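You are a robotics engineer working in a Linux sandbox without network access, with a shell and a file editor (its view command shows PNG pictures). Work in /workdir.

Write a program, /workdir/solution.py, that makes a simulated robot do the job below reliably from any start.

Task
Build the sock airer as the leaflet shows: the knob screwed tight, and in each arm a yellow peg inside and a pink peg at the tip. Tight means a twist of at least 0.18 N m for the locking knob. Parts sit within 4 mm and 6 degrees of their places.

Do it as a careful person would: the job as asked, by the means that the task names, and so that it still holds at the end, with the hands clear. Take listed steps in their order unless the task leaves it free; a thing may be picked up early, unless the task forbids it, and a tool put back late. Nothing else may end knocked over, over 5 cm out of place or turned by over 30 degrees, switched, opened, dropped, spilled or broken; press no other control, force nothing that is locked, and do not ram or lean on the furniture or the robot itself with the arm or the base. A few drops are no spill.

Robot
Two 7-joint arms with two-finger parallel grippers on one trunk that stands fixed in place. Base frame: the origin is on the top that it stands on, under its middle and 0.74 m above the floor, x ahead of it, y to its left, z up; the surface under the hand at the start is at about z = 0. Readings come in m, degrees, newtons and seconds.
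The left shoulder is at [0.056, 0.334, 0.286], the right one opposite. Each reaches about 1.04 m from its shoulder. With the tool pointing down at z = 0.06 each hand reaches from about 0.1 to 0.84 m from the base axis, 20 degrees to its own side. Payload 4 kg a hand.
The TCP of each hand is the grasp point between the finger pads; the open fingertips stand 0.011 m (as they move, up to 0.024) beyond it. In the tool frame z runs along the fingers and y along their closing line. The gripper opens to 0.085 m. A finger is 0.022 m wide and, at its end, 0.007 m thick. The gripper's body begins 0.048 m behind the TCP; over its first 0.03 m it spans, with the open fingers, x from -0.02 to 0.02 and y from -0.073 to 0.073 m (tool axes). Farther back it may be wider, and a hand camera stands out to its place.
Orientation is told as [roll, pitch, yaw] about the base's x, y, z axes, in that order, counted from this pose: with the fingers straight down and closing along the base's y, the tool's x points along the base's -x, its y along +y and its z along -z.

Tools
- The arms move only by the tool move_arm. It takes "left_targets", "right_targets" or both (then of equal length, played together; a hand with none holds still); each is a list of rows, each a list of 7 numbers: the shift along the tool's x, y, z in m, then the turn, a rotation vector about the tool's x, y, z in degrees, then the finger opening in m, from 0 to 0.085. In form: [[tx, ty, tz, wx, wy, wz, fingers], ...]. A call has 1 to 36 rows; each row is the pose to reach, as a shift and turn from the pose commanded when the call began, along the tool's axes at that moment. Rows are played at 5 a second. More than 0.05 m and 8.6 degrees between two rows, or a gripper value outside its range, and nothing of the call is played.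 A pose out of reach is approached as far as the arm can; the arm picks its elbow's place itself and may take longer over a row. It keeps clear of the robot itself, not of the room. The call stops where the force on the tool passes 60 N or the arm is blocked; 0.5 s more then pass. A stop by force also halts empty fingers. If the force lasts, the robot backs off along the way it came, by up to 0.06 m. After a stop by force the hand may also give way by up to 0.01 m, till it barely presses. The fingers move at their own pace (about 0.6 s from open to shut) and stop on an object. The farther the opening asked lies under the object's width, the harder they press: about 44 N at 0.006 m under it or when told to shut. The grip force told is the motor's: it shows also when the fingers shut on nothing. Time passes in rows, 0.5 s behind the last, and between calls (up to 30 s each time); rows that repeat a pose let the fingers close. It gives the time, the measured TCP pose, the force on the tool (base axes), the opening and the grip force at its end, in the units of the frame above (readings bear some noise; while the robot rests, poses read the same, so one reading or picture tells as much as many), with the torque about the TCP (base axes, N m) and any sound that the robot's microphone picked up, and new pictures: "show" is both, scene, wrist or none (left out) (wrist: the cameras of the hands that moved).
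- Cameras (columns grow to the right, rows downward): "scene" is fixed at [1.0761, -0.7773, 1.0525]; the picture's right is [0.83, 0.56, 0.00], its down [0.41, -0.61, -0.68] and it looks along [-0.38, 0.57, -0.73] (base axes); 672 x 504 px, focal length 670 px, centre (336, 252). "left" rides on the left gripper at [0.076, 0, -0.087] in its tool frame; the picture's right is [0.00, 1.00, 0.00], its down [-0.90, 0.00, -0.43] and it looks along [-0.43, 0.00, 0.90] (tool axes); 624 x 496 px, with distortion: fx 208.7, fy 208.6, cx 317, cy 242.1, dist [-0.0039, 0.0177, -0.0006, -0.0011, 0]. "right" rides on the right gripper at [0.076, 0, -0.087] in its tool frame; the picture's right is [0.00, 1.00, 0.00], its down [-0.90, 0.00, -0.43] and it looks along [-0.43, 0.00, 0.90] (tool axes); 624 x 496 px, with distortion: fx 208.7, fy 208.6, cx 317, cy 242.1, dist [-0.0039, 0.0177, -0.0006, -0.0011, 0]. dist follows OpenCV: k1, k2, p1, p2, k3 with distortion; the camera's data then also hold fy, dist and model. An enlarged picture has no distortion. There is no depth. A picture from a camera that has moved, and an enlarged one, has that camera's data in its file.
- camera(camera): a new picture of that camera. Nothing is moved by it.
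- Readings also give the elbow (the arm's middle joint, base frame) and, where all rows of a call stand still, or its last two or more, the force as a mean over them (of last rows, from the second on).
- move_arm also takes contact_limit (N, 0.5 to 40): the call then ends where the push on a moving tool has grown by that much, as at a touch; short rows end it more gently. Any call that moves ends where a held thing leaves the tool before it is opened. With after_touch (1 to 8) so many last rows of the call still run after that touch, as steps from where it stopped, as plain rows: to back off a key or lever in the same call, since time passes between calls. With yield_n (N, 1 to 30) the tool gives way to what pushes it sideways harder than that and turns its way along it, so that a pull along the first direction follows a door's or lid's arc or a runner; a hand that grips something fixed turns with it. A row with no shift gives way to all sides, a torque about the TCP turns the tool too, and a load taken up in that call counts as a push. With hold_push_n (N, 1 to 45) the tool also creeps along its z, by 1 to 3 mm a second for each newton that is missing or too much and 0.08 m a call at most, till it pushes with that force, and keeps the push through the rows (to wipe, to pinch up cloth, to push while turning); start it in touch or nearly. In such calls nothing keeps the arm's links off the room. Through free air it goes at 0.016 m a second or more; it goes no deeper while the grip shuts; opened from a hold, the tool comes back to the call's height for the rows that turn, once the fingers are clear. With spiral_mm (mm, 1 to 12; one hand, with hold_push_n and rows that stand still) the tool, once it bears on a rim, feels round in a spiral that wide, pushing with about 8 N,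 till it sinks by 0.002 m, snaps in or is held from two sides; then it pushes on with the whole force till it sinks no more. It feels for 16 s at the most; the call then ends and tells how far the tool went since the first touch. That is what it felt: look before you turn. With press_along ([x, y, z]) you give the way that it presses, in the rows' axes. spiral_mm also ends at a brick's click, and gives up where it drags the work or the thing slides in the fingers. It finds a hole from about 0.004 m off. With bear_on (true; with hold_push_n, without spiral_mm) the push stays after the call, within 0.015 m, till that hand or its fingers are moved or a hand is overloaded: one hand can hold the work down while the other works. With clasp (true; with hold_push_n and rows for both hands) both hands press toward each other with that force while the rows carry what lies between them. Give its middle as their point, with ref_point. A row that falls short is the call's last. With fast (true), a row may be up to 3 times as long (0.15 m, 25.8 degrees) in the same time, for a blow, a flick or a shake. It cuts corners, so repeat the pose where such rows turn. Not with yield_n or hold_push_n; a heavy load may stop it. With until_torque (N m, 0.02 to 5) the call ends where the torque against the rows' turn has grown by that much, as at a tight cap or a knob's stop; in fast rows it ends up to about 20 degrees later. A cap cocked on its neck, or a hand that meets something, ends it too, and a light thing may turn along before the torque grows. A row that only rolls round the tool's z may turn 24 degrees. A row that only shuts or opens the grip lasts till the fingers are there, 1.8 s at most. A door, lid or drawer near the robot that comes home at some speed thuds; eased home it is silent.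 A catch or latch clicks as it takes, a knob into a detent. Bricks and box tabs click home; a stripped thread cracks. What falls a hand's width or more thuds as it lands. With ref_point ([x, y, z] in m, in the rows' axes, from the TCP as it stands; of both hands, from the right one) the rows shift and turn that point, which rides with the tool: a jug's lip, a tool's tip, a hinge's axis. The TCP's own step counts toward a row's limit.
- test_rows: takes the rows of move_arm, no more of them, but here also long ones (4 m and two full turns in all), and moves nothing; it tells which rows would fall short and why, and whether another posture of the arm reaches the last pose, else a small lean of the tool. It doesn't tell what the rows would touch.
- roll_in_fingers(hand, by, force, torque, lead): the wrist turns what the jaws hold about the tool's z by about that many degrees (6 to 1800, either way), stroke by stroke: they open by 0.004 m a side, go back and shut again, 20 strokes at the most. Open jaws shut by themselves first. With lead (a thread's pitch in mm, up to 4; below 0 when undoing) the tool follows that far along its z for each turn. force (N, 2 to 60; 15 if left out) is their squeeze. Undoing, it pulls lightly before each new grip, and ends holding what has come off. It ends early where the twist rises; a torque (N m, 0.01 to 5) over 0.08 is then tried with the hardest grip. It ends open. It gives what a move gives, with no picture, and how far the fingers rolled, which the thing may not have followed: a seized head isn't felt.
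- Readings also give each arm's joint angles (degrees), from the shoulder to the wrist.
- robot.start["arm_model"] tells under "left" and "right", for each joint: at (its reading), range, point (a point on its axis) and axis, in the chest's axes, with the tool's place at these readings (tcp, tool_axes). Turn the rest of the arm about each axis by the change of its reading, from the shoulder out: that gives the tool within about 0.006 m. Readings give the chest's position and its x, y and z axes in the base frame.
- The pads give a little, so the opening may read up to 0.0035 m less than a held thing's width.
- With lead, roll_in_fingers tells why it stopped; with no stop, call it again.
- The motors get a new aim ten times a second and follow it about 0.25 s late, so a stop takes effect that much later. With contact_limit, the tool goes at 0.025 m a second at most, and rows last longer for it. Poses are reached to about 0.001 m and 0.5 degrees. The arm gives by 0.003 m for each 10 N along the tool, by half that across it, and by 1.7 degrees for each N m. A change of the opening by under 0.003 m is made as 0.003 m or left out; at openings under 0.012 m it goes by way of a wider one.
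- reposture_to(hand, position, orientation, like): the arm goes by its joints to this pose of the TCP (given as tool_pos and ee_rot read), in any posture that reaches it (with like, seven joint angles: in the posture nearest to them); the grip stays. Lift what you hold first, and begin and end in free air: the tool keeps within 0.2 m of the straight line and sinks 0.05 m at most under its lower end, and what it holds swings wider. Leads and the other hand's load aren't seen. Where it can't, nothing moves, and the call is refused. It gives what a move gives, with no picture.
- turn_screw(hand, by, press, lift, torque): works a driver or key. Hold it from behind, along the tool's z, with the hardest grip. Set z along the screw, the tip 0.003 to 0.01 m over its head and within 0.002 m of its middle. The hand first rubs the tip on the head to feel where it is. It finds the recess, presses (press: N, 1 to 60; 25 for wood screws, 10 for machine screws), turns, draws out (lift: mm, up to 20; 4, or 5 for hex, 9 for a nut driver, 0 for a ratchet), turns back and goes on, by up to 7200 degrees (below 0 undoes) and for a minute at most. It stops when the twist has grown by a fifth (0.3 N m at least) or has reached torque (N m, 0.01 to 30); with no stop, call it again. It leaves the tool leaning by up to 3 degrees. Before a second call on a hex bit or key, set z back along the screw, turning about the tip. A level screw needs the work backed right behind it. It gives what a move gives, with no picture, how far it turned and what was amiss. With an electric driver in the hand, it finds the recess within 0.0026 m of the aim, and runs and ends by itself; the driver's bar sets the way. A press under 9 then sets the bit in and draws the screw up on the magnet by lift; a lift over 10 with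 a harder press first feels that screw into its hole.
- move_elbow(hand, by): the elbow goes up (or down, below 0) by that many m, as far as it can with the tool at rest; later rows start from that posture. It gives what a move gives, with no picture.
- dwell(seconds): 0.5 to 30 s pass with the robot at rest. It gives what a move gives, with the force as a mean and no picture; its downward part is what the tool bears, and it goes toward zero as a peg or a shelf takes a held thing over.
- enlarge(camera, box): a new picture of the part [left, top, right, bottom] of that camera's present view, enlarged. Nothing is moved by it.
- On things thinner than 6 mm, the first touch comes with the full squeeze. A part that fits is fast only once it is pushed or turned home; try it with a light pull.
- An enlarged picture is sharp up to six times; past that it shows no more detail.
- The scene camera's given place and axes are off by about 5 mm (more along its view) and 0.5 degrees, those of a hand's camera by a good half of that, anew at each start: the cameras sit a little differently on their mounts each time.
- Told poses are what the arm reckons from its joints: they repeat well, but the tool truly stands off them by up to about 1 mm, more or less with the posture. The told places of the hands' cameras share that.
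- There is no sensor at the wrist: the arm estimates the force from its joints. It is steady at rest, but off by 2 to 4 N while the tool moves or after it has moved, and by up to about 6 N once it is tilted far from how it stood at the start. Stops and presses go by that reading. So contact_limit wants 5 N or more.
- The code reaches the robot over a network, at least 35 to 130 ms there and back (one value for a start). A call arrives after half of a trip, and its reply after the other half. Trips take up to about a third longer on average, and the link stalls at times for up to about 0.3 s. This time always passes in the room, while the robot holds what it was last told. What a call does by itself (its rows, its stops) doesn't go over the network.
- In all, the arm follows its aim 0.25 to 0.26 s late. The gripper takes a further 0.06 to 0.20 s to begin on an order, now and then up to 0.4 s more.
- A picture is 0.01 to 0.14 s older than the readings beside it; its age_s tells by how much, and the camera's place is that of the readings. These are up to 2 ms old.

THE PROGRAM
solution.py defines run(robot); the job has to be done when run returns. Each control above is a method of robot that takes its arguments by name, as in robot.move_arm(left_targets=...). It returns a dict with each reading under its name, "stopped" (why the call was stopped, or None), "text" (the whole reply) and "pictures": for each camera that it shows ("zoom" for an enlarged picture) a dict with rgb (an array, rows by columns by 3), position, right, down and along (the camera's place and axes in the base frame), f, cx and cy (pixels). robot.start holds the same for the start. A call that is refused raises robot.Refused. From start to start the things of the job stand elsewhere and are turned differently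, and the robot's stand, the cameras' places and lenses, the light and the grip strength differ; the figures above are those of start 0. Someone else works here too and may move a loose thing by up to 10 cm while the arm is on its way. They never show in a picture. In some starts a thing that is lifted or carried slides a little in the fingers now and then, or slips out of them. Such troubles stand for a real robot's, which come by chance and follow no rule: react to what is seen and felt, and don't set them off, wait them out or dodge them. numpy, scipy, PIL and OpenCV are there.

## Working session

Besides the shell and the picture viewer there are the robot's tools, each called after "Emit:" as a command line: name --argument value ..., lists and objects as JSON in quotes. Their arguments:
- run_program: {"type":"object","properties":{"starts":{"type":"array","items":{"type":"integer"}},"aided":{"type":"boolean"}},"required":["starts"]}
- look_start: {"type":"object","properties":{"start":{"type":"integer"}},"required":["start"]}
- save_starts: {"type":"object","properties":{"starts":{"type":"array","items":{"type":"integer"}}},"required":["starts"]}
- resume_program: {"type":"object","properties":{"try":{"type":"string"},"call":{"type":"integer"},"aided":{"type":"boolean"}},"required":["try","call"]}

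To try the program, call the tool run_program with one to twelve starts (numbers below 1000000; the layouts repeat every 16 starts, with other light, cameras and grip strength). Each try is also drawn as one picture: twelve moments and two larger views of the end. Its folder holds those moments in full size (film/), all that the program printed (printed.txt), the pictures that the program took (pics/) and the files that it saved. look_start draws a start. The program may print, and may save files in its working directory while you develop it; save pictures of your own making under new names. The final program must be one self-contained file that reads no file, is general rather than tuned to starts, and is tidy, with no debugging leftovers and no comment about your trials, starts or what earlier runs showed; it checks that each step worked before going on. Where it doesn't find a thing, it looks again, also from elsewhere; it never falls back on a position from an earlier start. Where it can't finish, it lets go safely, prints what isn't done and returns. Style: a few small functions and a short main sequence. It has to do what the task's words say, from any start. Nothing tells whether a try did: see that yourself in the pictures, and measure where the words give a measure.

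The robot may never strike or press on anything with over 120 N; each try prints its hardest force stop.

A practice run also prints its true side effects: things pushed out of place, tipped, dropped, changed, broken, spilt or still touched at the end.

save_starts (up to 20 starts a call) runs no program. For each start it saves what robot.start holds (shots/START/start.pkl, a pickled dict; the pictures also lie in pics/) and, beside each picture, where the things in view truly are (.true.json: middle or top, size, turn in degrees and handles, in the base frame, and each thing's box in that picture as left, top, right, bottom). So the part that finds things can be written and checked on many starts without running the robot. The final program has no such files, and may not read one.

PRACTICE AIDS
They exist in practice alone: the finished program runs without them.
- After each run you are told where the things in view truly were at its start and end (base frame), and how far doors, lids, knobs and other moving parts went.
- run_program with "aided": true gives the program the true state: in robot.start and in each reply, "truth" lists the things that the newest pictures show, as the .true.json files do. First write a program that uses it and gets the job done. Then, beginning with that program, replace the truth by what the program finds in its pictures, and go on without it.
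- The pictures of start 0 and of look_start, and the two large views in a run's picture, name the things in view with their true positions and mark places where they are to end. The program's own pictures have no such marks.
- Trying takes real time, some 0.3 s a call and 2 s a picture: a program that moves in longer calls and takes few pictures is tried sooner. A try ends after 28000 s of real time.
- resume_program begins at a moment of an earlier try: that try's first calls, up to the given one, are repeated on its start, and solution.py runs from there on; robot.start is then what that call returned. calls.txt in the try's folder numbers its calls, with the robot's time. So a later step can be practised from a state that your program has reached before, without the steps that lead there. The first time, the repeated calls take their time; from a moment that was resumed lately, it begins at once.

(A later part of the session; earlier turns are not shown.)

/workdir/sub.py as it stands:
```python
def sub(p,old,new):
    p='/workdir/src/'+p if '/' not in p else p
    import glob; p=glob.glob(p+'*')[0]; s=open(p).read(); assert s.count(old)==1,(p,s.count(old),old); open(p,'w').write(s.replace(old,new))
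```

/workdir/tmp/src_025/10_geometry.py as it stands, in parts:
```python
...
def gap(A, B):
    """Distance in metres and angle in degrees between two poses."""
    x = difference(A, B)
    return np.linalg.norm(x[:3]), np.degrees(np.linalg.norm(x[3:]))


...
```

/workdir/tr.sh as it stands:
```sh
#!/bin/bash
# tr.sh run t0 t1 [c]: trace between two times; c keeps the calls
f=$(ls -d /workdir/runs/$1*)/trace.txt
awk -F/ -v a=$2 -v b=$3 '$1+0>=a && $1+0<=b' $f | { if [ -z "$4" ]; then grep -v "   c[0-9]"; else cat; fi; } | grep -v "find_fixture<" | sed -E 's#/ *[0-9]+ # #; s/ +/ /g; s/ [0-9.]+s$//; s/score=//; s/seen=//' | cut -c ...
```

Emit:
run_program --starts '[101,110,111,117]' --aided true

```text
start 101: the program ran to its end; ended at 1261 s after 871 calls; force stops 0; side effects: none; picture: runs/026_start101/film.png
truly, at the start (base frame, m): airer stand middle [0.473, -0.14, 0.077], turned -24.0 degrees; airer hub middle [0.445, 0.145, 0.017], turned 90.0 degrees; airer arm middle [0.629, -0.398, 0.023], turned 84.0 degrees; yellow sock peg middle [0.615, 0.129, 0.029], turned 90.0 degrees; pink sock peg middle [0.615, 0.173, 0.029], turned 90.0 degrees; airer arm middle [0.583, -0.393, 0.023], turned 84.0 degrees; yellow sock peg middle [0.615, 0.217, 0.029], turned 90.0 degrees; pink sock peg middle [0.61, 0.322, 0.024], turned 33.0 degrees; airer arm middle [0.537, -0.387, 0.023], turned 84.0 degrees; yellow sock peg middle [0.57, 0.173, 0.029], turned 90.0 degrees; pink sock peg middle [0.57, 0.129, 0.029], turned 90.0 degrees; airer arm middle [0.482, -0.443, 0.02], turned 96.0 degrees; yellow sock peg middle [0.57, 0.261, 0.029], turned 90.0 degrees; pink sock peg middle [0.57, 0.217, 0.029], turned 90.0 degrees; airer arm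 middle [0.446, -0.377, 0.023], turned 84.0 degrees; yellow sock peg middle [0.53, 0.093, 0.028], turned 169.0 degrees
truly, at the end (base frame, m): airer stand middle [0.474, -0.141, 0.077], turned -23.0 degrees; airer hub middle [0.474, -0.141, 0.118], turned -23.0 degrees; airer arm middle [0.542, -0.17, 0.125], turned -23.0 degrees; yellow sock peg middle [0.417, -0.186, 0.133], turned 37.0 degrees; pink sock peg middle [0.368, -0.096, 0.132], turned 159.0 degrees; airer arm middle [0.466, -0.068, 0.126], turned 96.0 degrees; yellow sock peg middle [0.466, -0.069, 0.132], turned -84.0 degrees; pink sock peg middle [0.567, -0.073, 0.132], turned 38.0 degrees; airer arm middle [0.416, -0.186, 0.125], turned -141.0 degrees; yellow sock peg middle [0.407, -0.113, 0.132], turned 157.0 degrees; pink sock peg middle [0.58, -0.186, 0.132], turned -23.0 degrees; airer arm middle [0.483, -0.214, 0.125], turned -83.0 degrees; yellow sock peg middle [0.533, -0.098, 0.132], turned 37.0 degrees; pink sock peg middle [0.384, -0.212, 0.132], turned 38.0 degrees; airer arm middle [0.407, -0.112, 0.125], turned 157.0 degrees; yellow sock peg middle [0.541, -0.17, 0.132], turned 157.0 degrees
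1261:The airer is built. real 1720s

start 110: the program ran to its end; ended at 1308 s after 917 calls; force stops 0; side effects: none; picture: runs/026_start110/film.png
truly, at the start (base frame, m): airer stand middle [0.478, 0.037, 0.077], turned 107.0 degrees; airer hub middle [0.156, 0.4, 0.013], turned -153.0 degrees; airer arm middle [0.751, -0.133, 0.023], turned 133.0 degrees; yellow sock peg middle [0.373, 0.187, 0.024], turned 80.0 degrees; pink sock peg middle [0.313, 0.274, 0.029], turned 135.0 degrees; airer arm middle [0.718, -0.164, 0.023], turned 133.0 degrees; yellow sock peg middle [0.281, 0.305, 0.029], turned 135.0 degrees; pink sock peg middle [0.25, 0.337, 0.029], turned 135.0 degrees; airer arm middle [0.684, -0.195, 0.023], turned 133.0 degrees; yellow sock peg middle [0.281, 0.243, 0.029], turned 135.0 degrees; pink sock peg middle [0.334, 0.15, 0.024], turned 119.0 degrees; airer arm middle [0.65, -0.226, 0.023], turned 133.0 degrees; yellow sock peg middle [0.218, 0.305, 0.029], turned 135.0 degrees; pink sock peg middle [0.25, 0.274, 0.029], turned 135.0 degrees; airer arm middle [0.617, -0.258, 0.023], turned 133.0 degrees; yellow sock peg middle [0.27, 0.143, 0.028], turned 101.0 degrees
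truly, at the end (base frame, m): airer stand middle [0.478, 0.038, 0.077], turned 107.0 degrees; airer hub middle [0.478, 0.037, 0.118], turned -71.0 degrees; airer arm middle [0.429, -0.017, 0.125], turned -132.0 degrees; yellow sock peg middle [0.501, -0.032, 0.132], turned -71.0 degrees; pink sock peg middle [0.441, 0.146, 0.132], turned -71.0 degrees; airer arm middle [0.406, 0.053, 0.125], turned 168.0 degrees; yellow sock peg middle [0.429, -0.017, 0.132], turned 48.0 degrees; pink sock peg middle [0.554, 0.124, 0.132], turned 49.0 degrees; airer arm middle [0.55, 0.022, 0.125], turned -11.0 degrees; yellow sock peg middle [0.55, 0.022, 0.132], turned -11.0 degrees; pink sock peg middle [0.591, 0.014, 0.132], turned 167.0 degrees; airer arm middle [0.501, -0.033, 0.125], turned -72.0 degrees; yellow sock peg middle [0.454, 0.106, 0.132], turned 110.0 degrees; pink sock peg middle [0.401, -0.048, 0.132], turned -132.0 degrees; airer arm middle [0.454, 0.107, 0.125], turned 109.0 degrees; yellow sock peg middle [0.527, 0.093, 0.132], turned 49.0 degrees
117:right hand found no way to its goal. | 233:part slipped out of fingers. | 938:yellow peg is not where it was. | 1308:The airer is built. real 1772s

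start 111: the program ran to its end; ended at 1097 s after 756 calls; force stops 0; side effects: none; picture: runs/026_start111/film.png
truly, at the start (base frame, m): airer stand middle [0.457, -0.045, 0.077], turned -16.0 degrees; airer hub middle [0.449, 0.121, 0.017], turned 111.0 degrees; airer arm middle [0.635, -0.354, 0.023], turned 103.0 degrees; yellow sock peg middle [0.615, 0.129, 0.029], turned 90.0 degrees; pink sock peg middle [0.615, 0.173, 0.029], turned 90.0 degrees; airer arm middle [0.601, -0.387, 0.023], turned -80.0 degrees; yellow sock peg middle [0.615, 0.217, 0.029], turned 90.0 degrees; pink sock peg middle [0.607, 0.355, 0.024], turned -39.0 degrees; airer arm middle [0.545, -0.374, 0.023], turned 103.0 degrees; yellow sock peg middle [0.57, 0.173, 0.029], turned 90.0 degrees; pink sock peg middle [0.57, 0.129, 0.029], turned 90.0 degrees; airer arm middle [0.501, -0.384, 0.023], turned 103.0 degrees; yellow sock peg middle [0.548, 0.322, 0.024], turned 24.0 degrees; pink sock peg middle [0.57, 0.217, 0.029], turned 90.0 degrees; airer arm middle [0.456, -0.394, 0.023], turned 103.0 degrees; yellow sock peg middle [0.525, 0.129, 0.029], turned 90.0 degrees
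truly, at the end (base frame, m): airer stand middle [0.456, -0.046, 0.077], turned -15.0 degrees; airer hub middle [0.457, -0.046, 0.118], turned 45.0 degrees; airer arm middle [0.386, -0.025, 0.125], turned 164.0 degrees; yellow sock peg middle [0.508, 0.007, 0.132], turned 45.0 degrees; pink sock peg middle [0.427, 0.066, 0.132], turned -75.0 degrees; airer arm middle [0.404, -0.097, 0.125], turned -135.0 degrees; yellow sock peg middle [0.476, -0.117, 0.132], turned 106.0 degrees; pink sock peg middle [0.537, 0.037, 0.132], turned 46.0 degrees; airer arm middle [0.476, -0.117, 0.125], turned -75.0 degrees; yellow sock peg middle [0.386, -0.025, 0.132], turned 164.0 degrees; pink sock peg middle [0.487, -0.157, 0.132], turned 104.0 degrees; airer arm middle [0.438, 0.025, 0.125], turned 105.0 degrees; yellow sock peg middle [0.528, -0.063, 0.132], turned -13.0 degrees; pink sock peg middle [0.346, -0.013, 0.132], turned 164.0 degrees; airer arm middle [0.528, -0.063, 0.125], turned -13.0 degrees; yellow sock peg middle [0.438, 0.025, 0.132], turned -75.0 degrees
1097:The airer is built. real 1531s

start 117: the program ran to its end; ended at 1159 s after 800 calls; force stops 0; side effects: none; picture: runs/026_start117/film.png
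truly, at the start (base frame, m): airer stand middle [0.473, -0.14, 0.077], turned -24.0 degrees; airer hub middle [0.445, 0.145, 0.017], turned 90.0 degrees; airer arm middle [0.629, -0.398, 0.023], turned 84.0 degrees; yellow sock peg middle [0.615, 0.129, 0.029], turned 90.0 degrees; pink sock peg middle [0.615, 0.173, 0.029], turned 90.0 degrees; airer arm middle [0.583, -0.393, 0.023], turned 84.0 degrees; yellow sock peg middle [0.615, 0.217, 0.029], turned 90.0 degrees; pink sock peg middle [0.61, 0.322, 0.024], turned 33.0 degrees; airer arm middle [0.537, -0.387, 0.023], turned 84.0 degrees; yellow sock peg middle [0.57, 0.173, 0.029], turned 90.0 degrees; pink sock peg middle [0.57, 0.129, 0.029], turned 90.0 degrees; airer arm middle [0.482, -0.443, 0.02], turned 96.0 degrees; yellow sock peg middle [0.57, 0.261, 0.029], turned 90.0 degrees; pink sock peg middle [0.57, 0.217, 0.029], turned 90.0 degrees; airer arm middle [0.446, -0.377, 0.023], turned 84.0 degrees; yellow sock peg middle [0.53, 0.093, 0.028], turned 169.0 degrees
truly, at the end (base frame, m): airer stand middle [0.473, -0.14, 0.077], turned -24.0 degrees; airer hub middle [0.473, -0.14, 0.118], turned -24.0 degrees; airer arm middle [0.534, -0.098, 0.125], turned 35.0 degrees; yellow sock peg middle [0.533, -0.098, 0.132], turned 37.0 degrees; pink sock peg middle [0.368, -0.092, 0.133], turned 155.0 degrees; airer arm middle [0.481, -0.213, 0.125], turned -83.0 degrees; yellow sock peg middle [0.415, -0.184, 0.132], turned 36.0 degrees; pink sock peg middle [0.568, -0.074, 0.132], turned 35.0 degrees; airer arm middle [0.467, -0.067, 0.125], turned 95.0 degrees; yellow sock peg middle [0.407, -0.11, 0.133], turned 156.0 degrees; pink sock peg middle [0.578, -0.188, 0.132], turned 157.0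 degrees; airer arm middle [0.406, -0.11, 0.125], turned 156.0 degrees; yellow sock peg middle [0.467, -0.067, 0.132], turned -84.0 degrees; pink sock peg middle [0.464, -0.026, 0.132], turned -85.0 degrees; airer arm middle [0.415, -0.185, 0.125], turned -142.0 degrees; yellow sock peg middle [0.54, -0.171, 0.132], turned 155.0 degrees
1159:The airer is built. real 1537s
```

View /workdir/runs/026_start110/film.png

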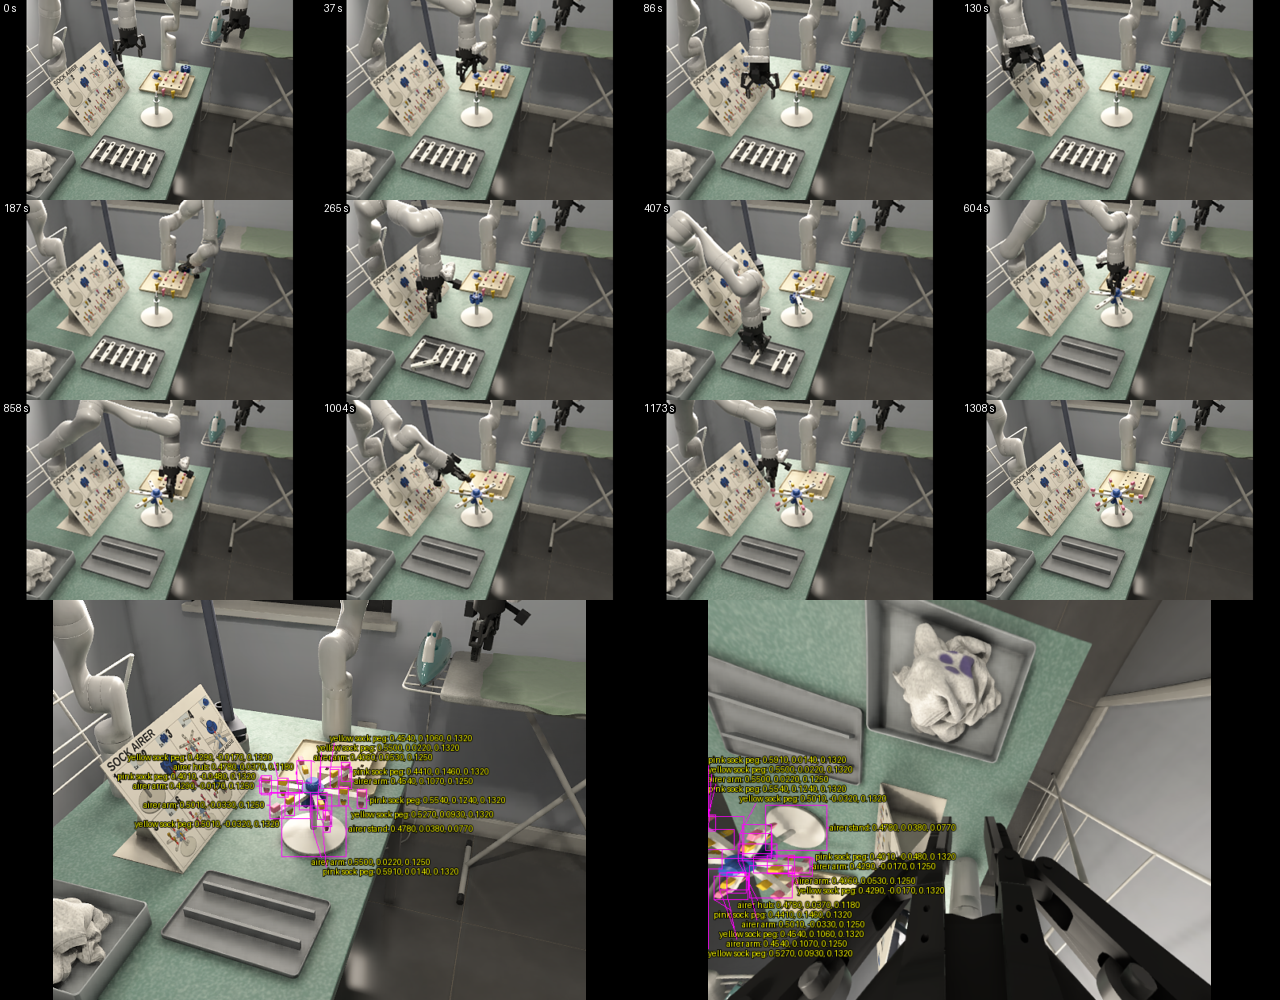

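```bash
cd /workdir; W=170 ./tr.sh 026_start110 95 120 c | tail -25; echo ....; W=170 ./tr.sh 026_start110 215 236 c | tail -25; echo ....; W=170 ./tr.sh 026_start110 930 990 | tail -25
```

```text
 100.3 c41 r 14 travel<go p=[233.9 228.1 286.7] F=[ 1.2 -0.7 0.9] op=85.2 [ 62. 42. -26. 52. 17. 89. -112.] 
 100.3 fit v21 explore<survey PEG_TRAY p=[237.1 229.9 -0.9] yaw=45.2 tilt=0.1 0.74 2657 cov=1.00 d=[-2. 3.8 -0.9 0. -0.1 -0.2]
 100.3 idn v22 explore<survey hub p=[145.3 197.5 44.5] yaw=-177.7 tilt=121.0 0.11 374 cov=0.91
 100.3 idn v23 explore<survey hub p=[156.2 399. 0.1] yaw=86.9 tilt=0.1 0.92 632 cov=1.00
 100.3 idn v24 explore<survey locking knob p=[141.5 204.6 4.2] yaw=39.9 tilt=0.3 0.73 273 cov=1.00
 100.3 idn v25 explore<survey yellow peg p=[280.7 242.7 38. ] yaw=134.9 tilt=0.3 0.97 75 cov=1.00
 100.3 idn v26 explore<survey yellow peg p=[184.3 209.7 11.6] yaw=-67.1 tilt=85.8 0.89 102 cov=1.00
 100.3 idn v27 explore<survey yellow peg p=[218.4 304.7 38. ] yaw=134.4 tilt=0.2 0.94 72 cov=1.00
 100.3 idn v28 explore<survey yellow peg p=[270.3 143.2 37.6] yaw=101.2 tilt=1.8 0.85 97 cov=1.00
 100.3 idn v29 explore<survey yellow peg p=[281.3 305.6 38. ] yaw=135.1 tilt=0.2 0.96 77 cov=1.00
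 100.3 idn v30 explore<survey yellow peg p=[372.9 188.2 32.1] yaw=80.5 tilt=0.1 0.90 117 cov=1.00
 100.3 idn v31 explore<survey pink peg p=[249.1 211. 38. ] yaw=135.4 tilt=0.2 0.96 73 cov=1.00
 100.3 idn v32 explore<survey pink peg p=[249.6 273.7 38. ] yaw=135.0 tilt=0.0 0.84 73 cov=1.00
 100.3 idn v33 explore<survey pink peg p=[186.9 272.8 38. ] yaw=135.4 tilt=0.1 0.93 71 cov=1.00
 100.3 idn v34 explore<survey pink peg p=[312.4 274.7 38. ] yaw=135.2 tilt=0.1 0.98 79 cov=1.00
 100.3 idn v35 explore<survey pink peg p=[250.1 336.6 38. ] yaw=134.9 tilt=0.1 0.97 76 cov=1.00
 100.3 idn v36 explore<survey pink peg p=[334. 150.8 32.8] yaw=119.3 tilt=0.3 0.94 92 cov=1.00
 100.3 >> pick_up hub
 100.3 plan pickup {'cost': 7.229, 'part': array([156., 399., 0.]), 'hand': 'left', 'grasp': ((1, 45, -1), 62), 'opening': 76, 'onward': True}
 117.0 c59 r 20 travel<park p=[ 426.4 -538.8 355.4] F=[1.2 0. 1.6] op=85.2 [-25. 15. 6. 80. -2. 85. 2.] 
 117.0 !! Looking again: the right hand found no way to its goal.
 117.0 >> take_stock 
 118.9 c60 l 6 travel<go p=[479.3 329.5 360.8] F=[ 0.8 -0.1 0.3] op=85.2 [ -9. 15. -12. 79. 3. 86. -3.] 
....
 217.1 c133 l 14 travel<park p=[425.5 539.6 359.2] F=[-0.3 -0.4 0.3] op=76.8 [-23. 15. 10. 80. -3. 86. 3.] 
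 222.8 c134 r 25 travel<go p=[ 619.8 -260. 111.7] F=[ 2.2 -0.1 2.9] op=33.1 [ -9. 50. -32. 75. 27. 64. 107.] 
 222.8 truth airer arm [0.617, -0.258, 0.023] 133.0 0 [0.007, 0.038]
 222.8 fit v74 measure_loose<pick_up ARM p=[ 651.3 -294.4 28.9] yaw=133.1 tilt=0.3 0.82 326 cov=1.00 d=[-0.1 0. -0. -0. -0. 0. ]
 222.8 idn v74 measure_loose<pick_up arm p=[ 651.1 -294.1 28.1] yaw=133.1 tilt=0.2 0.98 299 cov=1.00 d=[-0.3 0.4 -0.9 0.2 -0.4 0. ]
 222.8 plan pickup {'cost': 0.084, 'part': array([ 651., -294., 28.]), 'hand': 'right', 'grasp': ((1, 0, 1), 19), 'opening': 33, 'onward': True}
 223.9 c136 r 1 trim<grip p=[ 619.2 -260.7 75.8] F=[ 2.9 -0.5 3.5] op=33.1 
 224.7 c137 r 1 trim<grip p=[ 618.8 -260.9 77.1] F=[ 1.4 -2.6 2.1] op=33.1 
 225.4 c138 r 1 trim<grip p=[ 619.8 -259.4 76.7] F=[ 2.6 -1.7 1.2] op=33.1 
 227.2 c139 r 1 grip<pick_up p=[ 617.7 -259.4 51.5] F=[ 2.3 -1.2 3.6] op=33.1 
 227.9 c140 r 1 trim<grip p=[ 619.2 -259.9 51.7] F=[1.8 0.6 3.6] op=33.1 
 228.9 c141 r 1 fingers<grip p=[ 619.2 -259.8 51.6] F=[1.8 0.7 3.6] op=19.2 
 231.0 c142 r 1 pick_up<next_step p=[ 618.9 -260.1 92. ] F=[ 0.3 -0.6 0.8] op=19.2 
 232.0 c143 r 2 pick_up<next_step p=[ 618.1 -260.1 151.1] F=[ 0.8 -0.5 0.2] op=9.6 
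 232.0 fit v75 held_fit<measure_held ARM p=[ 652.9 -292.3 129.6] yaw=132.7 tilt=1.8 0.32 230 cov=1.00 d=[3.2 2.3 1.9 1.3 1.2 0.1]
 232.0 fit v75 held_fit<measure_held ARM p=[ 651. -286.7 125.8] yaw=133.0 tilt=26.2 0.45 346 cov=1.00 d=[ 1.3 7.9 -1.9 -18.6 19. 0.2]
 232.0 fit v75 measure_held<deliver ARM p=[ 654.2 -283.6 134.9] yaw=133.0 tilt=153.9 0.46 297 cov=1.00 d=[-0. 0. 0.2 -0. -0.1 0. ]
 232.0 >> insert right 
 233.1 c145 r 15 travel<go p=[ 618.3 -260. 152.8] F=[0.9 0.2 2. ] op=0.0 [-10. 46. -33. 74. 25. 67. 108.] stopped in row 1 (right hand): the held thing left the tool; the
 233.1 !! Looking again: the part slipped out of the fingers.
 233.1 >> take_stock 
 233.1 >> withdraw right 
....
 937.9 idn v181 measure_loose<pick_up yellow peg p=[151.7 207. 19.2] yaw=-163.0 tilt=166.2 0.40 63 cov=1.00 d=[-32.3 -2.5 8.9 -40.6 -82.7 -84.3]
 937.9 !! Looking again: the yellow peg is not where it was.
 937.9 >> take_stock 
 937.9 >> withdraw right 
 942.7 << withdraw True
 971.1 >> survey yellow peg
 971.1 >> explore 
 977.0 fit v189 explore<survey PEG_TRAY p=[237.1 229.6 -0.6] yaw=45.2 tilt=0.0 0.76 2532 cov=1.00 d=[ 0.1 -0.2 -0.6 0. -0. -0. ]
 977.0 idn v190 explore<survey yellow peg p=[120. 200.7 10.2] yaw=-76.0 tilt=85.4 0.88 130 cov=1.00
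 977.0 idn v191 explore<survey pink peg p=[249.2 210.6 38. ] yaw=135.2 tilt=0.2 0.96 73 cov=1.00
 977.0 idn v192 explore<survey pink peg p=[249.7 273.4 38. ] yaw=135.4 tilt=0.1 0.95 74 cov=1.00
 977.0 idn v193 explore<survey pink peg p=[186.9 272.5 38. ] yaw=135.3 tilt=0.1 0.98 74 cov=1.00
 977.0 idn v194 explore<survey pink peg p=[334. 150.9 33.3] yaw=119.3 tilt=0.2 0.92 105 cov=1.00
 977.0 idn v195 explore<survey pink peg p=[312.4 274.4 38. ] yaw=135.1 tilt=0.1 0.91 79 cov=1.00
 977.0 idn v196 explore<survey pink peg p=[250.1 336.2 38. ] yaw=135.1 tilt=0.2 0.86 82 cov=1.00
 977.0 >> pick_up yellow peg
 977.0 plan handover None
 977.0 plan handover {'cost': 0.2, 'grasp': ((0, 0, -1), 12), 'opening': 32, 'release': 27}
 977.0 plan pickup {'cost': 6.753, 'part': array([120., 201., 10.]), 'hand': 'right', 'grasp': ((3, 270, 1), 13), 'opening': 27, 'onward': True}
 985.3 truth pink sock peg [0.25, 0.273, 0.029] 135.0 0 [0.005, 0.053]
 985.3 fit v197 measure_loose<pick_up yellowPEG p=[119.8 200.8 10.3] yaw=-76.0 tilt=85.4 0.79 138 cov=1.00 d=[-0.2 0.1 0.1 -0. -0. 0. ]
 985.3 idn v197 measure_loose<pick_up yellow peg p=[119.2 200.7 9.5] yaw=-76.0 tilt=85.2 0.84 116 cov=1.00 d=[-0.8 -0. -0.7 0.2 0.3 -0.1]
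 985.3 plan handover None
 985.3 plan handover {'cost': 0.2, 'grasp': ((0, 0, -1), 12), 'opening': 32, 'release': 27}
 985.3 plan pickup {'cost': 7.378, 'part': array([119., 201., 10.]), 'hand': 'right', 'grasp': ((3, 270, 1), 13), 'opening': 27, 'onward': True}
```

```bash
cd /workdir && python3 - <<'E'
from sub import sub
sub('40','gap(self.T, goal)[0] > 0.005:','gap(self.T, goal)[0] > 0.01:')
E
cat build.py; cat src/00_head.py src/10_geometry.py src/30_kinematics.py
```

```text
#!/usr/bin/env python3
# build.py [extra files...]: concatenates src/*.py and the given experiment files into solution.py
import sys,glob
files=sorted(glob.glob('/workdir/src/*.py'))+sys.argv[1:]
text='\n\n\n'.join(open(f).read().strip('\n') for f in files)+'\n'
compile(text,'solution.py','exec'); open('/workdir/solution.py','w').write(text); print(len(text.split('\n')),'lines')
"""Builds the sock airer: hub, six arms, locking knob, six yellow and six pink pegs.

Every thing is a solid model that is fitted to the edges in the hand cameras' pictures. A part is
gripped where there is room, passed to the other hand if it lies the wrong way up, measured against
its seat in one picture, pushed home and looked at again. Poses are 4 x 4 matrices in the base frame,
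in metres; the models' dimensions are in millimetres.
"""
import contextlib
import itertools
from collections import namedtuple
from functools import cached_property, lru_cache

import cv2
import numpy as np
from scipy import ndimage
from scipy.spatial import ConvexHull
from scipy.spatial.transform import Rotation

MM = 0.001
X, Y, Z = np.eye(3)
DOWN = np.diag([-1.0, 1.0, -1.0])


# ---------------------------------------------------------------- rigid motions

def turn(axis, degrees):
    """Rotation matrix about an axis."""
    return cv2.Rodrigues(unit(axis) * np.radians(degrees))[0]


def rotvec(R):
    return Rotation.from_matrix(R).as_rotvec()


def unit(v):
    v = np.asarray(v, float)
    return v / np.maximum(np.linalg.norm(v, axis=-1, keepdims=True), 1e-12)


def pose(position=(0, 0, 0), R=np.eye(3)):
    T = np.eye(4)
    T[:3, :3], T[:3, 3] = R, position
    return T


def upright(position, yaw=0.0):
    return pose(position, turn(Z, yaw))


def levelled(T, z):
    """The pose set upright at a height."""
    return upright((*T[:2, 3], z), yaw_of(T))


def pointing(position, z):
    """Some pose whose z axis has the given direction."""
    z = unit(z)
    y = unit(np.cross(z, X if abs(z[0]) < 0.9 else Y))
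    return pose(position, np.c_[np.cross(y, z), y, z])


def inverse(T):
    return pose(-T[:3, :3].T @ T[:3, 3], T[:3, :3].T)


def apply(T, points):
    return np.asarray(points) @ T[:3, :3].T + T[:3, 3]


def shifted(T, by):
    """The pose moved by a vector of the base frame."""
    return pose(T[:3, 3] + by, T[:3, :3])


def swung(T, point, axis, degrees):
    """The pose turned about an axis through a point."""
    return pose(point, turn(axis, degrees)) @ shifted(T, -point)


def nudged(T, x):
    """The pose shifted by x[:3] and turned about its own origin by x[3:], in base axes."""
    return pose(T[:3, 3] + x[:3], cv2.Rodrigues(np.array(x[3:], float))[0] @ T[:3, :3])


def difference(A, B):
    """The nudge that takes pose B to pose A."""
    return np.r_[A[:3, 3] - B[:3, 3], rotvec(A[:3, :3] @ B[:3, :3].T)]


def gap(A, B):
    """Distance in metres and angle in degrees between two poses."""
    x = difference(A, B)
    return np.linalg.norm(x[:3]), np.degrees(np.linalg.norm(x[3:]))


def yaw_of(T):
    return np.degrees(np.arctan2(T[1, 0], T[0, 0]))


def tilt_of(T):
    return np.degrees(np.arccos(np.clip(T[2, 2], -1, 1)))


# ---------------------------------------------------------------- solids

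Edges = namedtuple("Edges", "points along n1 n2 sharp")


class Solid:
    """A union of convex pieces, each given by its corners in mm.

    Rims are the outlines of holes in flat faces, counter-clockwise as seen from outside.
    """

    def __init__(self, pieces, rims=(), step=2.0):
        self.hulls = [ConvexHull(np.asarray(piece) * MM) for piece in pieces]
        self.rims, self.step = [np.asarray(rim) * MM for rim in rims], step * MM
        planes = [np.unique(hull.equations.round(6), axis=0) for hull in self.hulls]
        self.planes = np.vstack(planes)
        self.first_plane = np.cumsum([0] + [len(p) for p in planes[:-1]])
        self.corners = np.vstack([hull.points[hull.vertices] for hull in self.hulls])
        self.middle, self.half = (self.corners.min(axis=0) + self.corners.max(axis=0)) / 2, np.ptp(self.corners, axis=0) / 2
        self.radius = np.linalg.norm(self.corners - self.middle, axis=1).max()

    def distance(self, points):
        """Signed distance of points from the solid; outside it is a lower bound."""
        height = points @ self.planes[:, :3].T + self.planes[:, 3]
        return np.maximum.reduceat(height, self.first_plane, axis=1).min(axis=1)

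    def nearest(self, points, limit):
        """The least distance of the points from the solid, up to a limit."""
        points = points[np.all(np.abs(points - self.middle) < self.half + max(limit, 0), axis=1)]
        return min(limit, self.distance(points).min()) if len(points) else limit

    def hides(self, points, eye, margin=0.0):
        """Whether the solid, grown by a margin, lies between each point and the eye, not counting the eye's own housing."""
        height = points @ self.planes[:, :3].T + self.planes[:, 3] - margin
        slope = (eye - points) @ self.planes[:, :3].T
        slope[np.abs(slope) < 1e-12] = 1e-12
        crossing = -height / slope
        enter = np.maximum.reduceat(np.where(slope < 0, crossing, 0.0), self.first_plane, axis=1)
        leave = np.minimum.reduceat(np.where(slope > 0, crossing, 1.0), self.first_plane, axis=1)
        housing = 1 - 0.025 / np.linalg.norm(eye - points, axis=1, keepdims=True)
        return np.any(np.minimum(leave, housing) > np.maximum(enter, 0.0), axis=1)

    def _sample(self, lines):
        rows = []
        for a, b, n1, n2 in lines:
            count = int(np.ceil(np.linalg.norm(b - a) / self.step))
            rows += [np.r_[a + (b - a) * (k + 0.5) / count, (b - a) / count, n1, n2] for k in range(count)]
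        return np.array(rows).reshape(-1, 4, 3)

    @cached_property
    def edges(self):
        """Points along the outer edges, each with its stretch of edge and the two faces' normals."""
        lines = []
        for hull in self.hulls:
            normals = hull.equations[:, :3]
            for i, k in np.ndindex(hull.neighbors.shape):
                j = hull.neighbors[i, k]
                if i < j and normals[i] @ normals[j] < 0.99999:
                    lines.append((*hull.points[np.delete(hull.simplices[i], k)], normals[i], normals[j]))
        rows = self._sample(lines)
        points, _, n1, n2 = rows.transpose(1, 0, 2)
        free = np.minimum(self.distance(points + MM * (0.2 * n1 - 0.05 * n2)),
                          self.distance(points + MM * (0.2 * n2 - 0.05 * n1))) > 0
        sharp = np.sum(n1 * n2, axis=1)[free] < np.cos(np.radians(35))
        rims = self._sample((a, b, *[unit(np.cross(rim[1] - rim[0], rim[2] - rim[1]))] * 2)
                            for rim in self.rims for a, b in zip(rim, np.roll(rim, -1, axis=0)))
        return Edges(*np.vstack([rows[free], rims]).transpose(1, 0, 2), np.r_[sharp, np.ones(len(rims), bool)])

    @cached_property
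    def skin(self):
        """Corners and edge points, thinned out: they stand for the solid in tests for room."""
        points = np.vstack([self.corners, self.edges.points])
        return points[np.sort(np.unique(np.round(points / self.step), axis=0, return_index=True)[1])]


def rect(x0, x1, half_y, z):
    return np.array([[x0, -half_y, z], [x1, -half_y, z], [x1, half_y, z], [x0, half_y, z]], float)


def box(x0, x1, y0, y1, z0, z1):
    return np.array([[x, y, z] for x in (x0, x1) for y in (y0, y1) for z in (z0, z1)], float)


def loft(*sections):
    """Corners of a stack of rectangles (x0, x1, half_y, z)."""
    return np.vstack([rect(*section) for section in sections])


def lathe(*profile, sides=24):
    """Corners of a stack of regular polygons (radius, z); a hexagon's radius goes to its flats."""
    angle = (np.arange(sides) + 0.5) * 2 * np.pi / sides
    scale = 1 / np.cos(np.pi / 6) if sides == 6 else 1.0
    return np.vstack([np.c_[scale * r * np.cos(angle), scale * r * np.sin(angle), np.full(sides, z)]
                      for r, z in profile])


def rounded(corners, radius):
    """Corners of a box with rounded edges."""
    octant = [[np.cos(a) * np.cos(e), np.sin(a) * np.cos(e), np.sin(e)]
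              for e in np.radians([0, 30, 60]) for a in np.radians([0, 30, 60, 90])] + [Z]
    outward = np.sign(corners - corners.mean(axis=0))
    return np.vstack([c + radius * s * (np.array(octant) - 1) for c, s in zip(corners, outward)])


def sixfold(corners):
    return [corners @ turn(Z, 60 * k).T for k in range(6)]


def tray(half_x, half_y):
    """Floor and four walls."""
    return [box(-half_x + 3, half_x - 3, -half_y + 3, half_y - 3, 0, 4)] + [
        piece * flip for flip in (1, [-1, -1, 1])
        for piece in (box(half_x - 5, half_x, -half_y, half_y, 3, 14), box(-half_x, half_x, half_y - 5, half_y, 3, 14))]


# ---------------------------------------------------------------- arm kinematics

def turns(axis, radians):
    """Rotation matrices about one axis for an array of angles."""
    K = np.cross(np.eye(3), axis)
    a = np.asarray(radians)[..., None, None]
    return np.eye(3) + np.sin(a) * K + (1 - np.cos(a)) * (K @ K)


class Kinematics:
    """Forward and inverse kinematics of one arm, for many postures at once."""

    def __init__(self, start, side):
        model = start["arm_model"][side]
        chest = pose(start["chest position"], np.array(start["chest axes"]).T)
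        self.limit = np.array(model["range"], float)
        self.axes = unit(model["axis"]) @ chest[:3, :3].T
        self.points = apply(chest, model["point"])
        self.tool = chest @ pose(model["tcp"], np.array(model["tool_axes"]).T)
        tool, points, axes = self.forward(-np.array([model["at"]]))
        self.tool, self.points, self.axes = tool[0], points[0], axes[0]
        self.sign = np.sign(self.axes[:, 1] + self.axes[:, 2])
        self.shoulder = np.r_[self.points[0, :2], self.points[1, 2]]
        self.upper, self.fore, self.hand = np.diff([*self.points[[1, 3, 5], 2], self.tool[2, 3]])

    def forward(self, q):
        """Tool poses, joint places and joint axes for postures in degrees."""
        R, p = np.tile(np.eye(3), (len(q), 1, 1)), np.zeros((len(q), 3))
        points, axes = [], []
        for axis, point, angle in zip(self.axes, self.points, np.radians(q).T):
            points.append(R @ point + p)
            axes.append(R @ axis)
            R = R @ turns(axis, angle)
            p = points[-1] - R @ point
        T = np.tile(np.eye(4), (len(q), 1, 1))
        T[:, :3, :3], T[:, :3, 3] = R, p
        return T @ self.tool, np.stack(points, 1), np.stack(axes, 1)

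    def settle(self, q, T, steps=3):
        """Moves postures onto tool poses by the least joint motion, as the robot does."""
        for _ in range(steps):
            now, points, axes = self.forward(q)
            error = np.c_[T[:, :3, 3] - now[:, :3, 3], rotvec(T[:, :3, :3] @ now[:, :3, :3].transpose(0, 2, 1))]
            J = np.concatenate([np.cross(axes, now[:, None, :3, 3] - points), axes], axis=2)
            move = J @ np.linalg.solve(J.transpose(0, 2, 1) @ J + 1e-5 * np.eye(6), error[..., None])
            q = q + np.clip(np.degrees(move[..., 0]), -20, 20)
        return q

    def solve(self, T, swivel):
        """Postures for tool poses, with the elbow swung from straight up by so many degrees."""
        reach = self.wrists(T)
        length = np.clip(np.linalg.norm(reach, axis=1, keepdims=True), 0.15, self.upper + self.fore - 0.002)
        u = unit(reach)
        up = unit(Z - u * u[:, 2:])
        out = np.cos(np.radians(swivel))[:, None] * up + np.sin(np.radians(swivel))[:, None] * np.cross(u, up)
        ahead = (self.upper ** 2 - self.fore ** 2 + length ** 2) / (2 * length)
        elbow = ahead * u + np.sqrt(self.upper ** 2 - ahead ** 2) * out
        R, q = np.tile(np.eye(3), (len(T), 1, 1)), []
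        for link in (elbow, length * u - elbow, T[:, :3, 2]):
            d = np.einsum("nij,ni->nj", R, unit(link))
            way = np.where(np.sum(d[:, :2] * u[:, :2], axis=1) < -0.1 * np.hypot(d[:, 0], d[:, 1]), -1, 1) if not q else 1
            q += [np.arctan2(way * d[:, 1], way * d[:, 0]), way * np.arccos(np.clip(d[:, 2], -1, 1))]
            R = R @ turns(Z, q[-2]) @ turns(Y, q[-1])
        rest = R.transpose(0, 2, 1) @ T[:, :3, :3] @ self.tool[:3, :3].T
        q.append(np.arctan2(rest[:, 1, 0], rest[:, 0, 0]))
        return self.settle(np.degrees(np.stack(q, 1)) * self.sign, T)

    def margin(self, q, T):
        """Degrees that postures keep from the joints' ends; negative where the pose is missed."""
        missed = np.linalg.norm(self.forward(q)[0][:, :3, 3] - T[:, :3, 3], axis=1) > 0.002
        room = np.minimum(q - self.limit[:, 0], self.limit[:, 1] - q)
        room[:, 3] = np.minimum(room[:, 3], q[:, 3] - 14)
        return np.where(missed, -90.0, room.min(axis=1))

    def wrists(self, T):
        """Where the wrist stands from the shoulder for tool poses."""
        return T[:, :3, 3] - self.hand * T[:, :3, 2] - self.shoulder

    def stretch(self, T):
        return np.linalg.norm(self.wrists(T), axis=1)

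    def within(self, T, near, far):
        """Tool poses moved level, as far as needed, so that the wrist keeps between two distances."""
        wrist, moved = self.wrists(T), T.copy()
        level = np.sqrt(np.maximum(np.clip(self.stretch(T), near, far) ** 2 - wrist[:, 2] ** 2, 0.01))
        moved[:, :2, 3] += unit(wrist[:, :2]) * level[:, None] - wrist[:, :2]
        return moved

    def strain(self, T):
        """A rough cost of tool poses near the table: leaning, stretching and rolling to the wrist's end."""
        stretch, lean = self.stretch(T), np.degrees(np.arccos(np.clip(-T[:, 2, 2], -1, 1)))
        rolled = -np.sum(unit(T[:, :2, 0]) * unit(self.wrists(T)[:, :2]), axis=1)
        cost = (lean / 25) ** 2 + 4 * (ramp(rolled, 0.7, 1) + ramp(stretch, 0.66, 0.72) + ramp(-stretch, -0.33, -0.27))
        return np.where((lean > 80) | (stretch > 0.72) | (stretch < 0.27), np.inf, cost)
```

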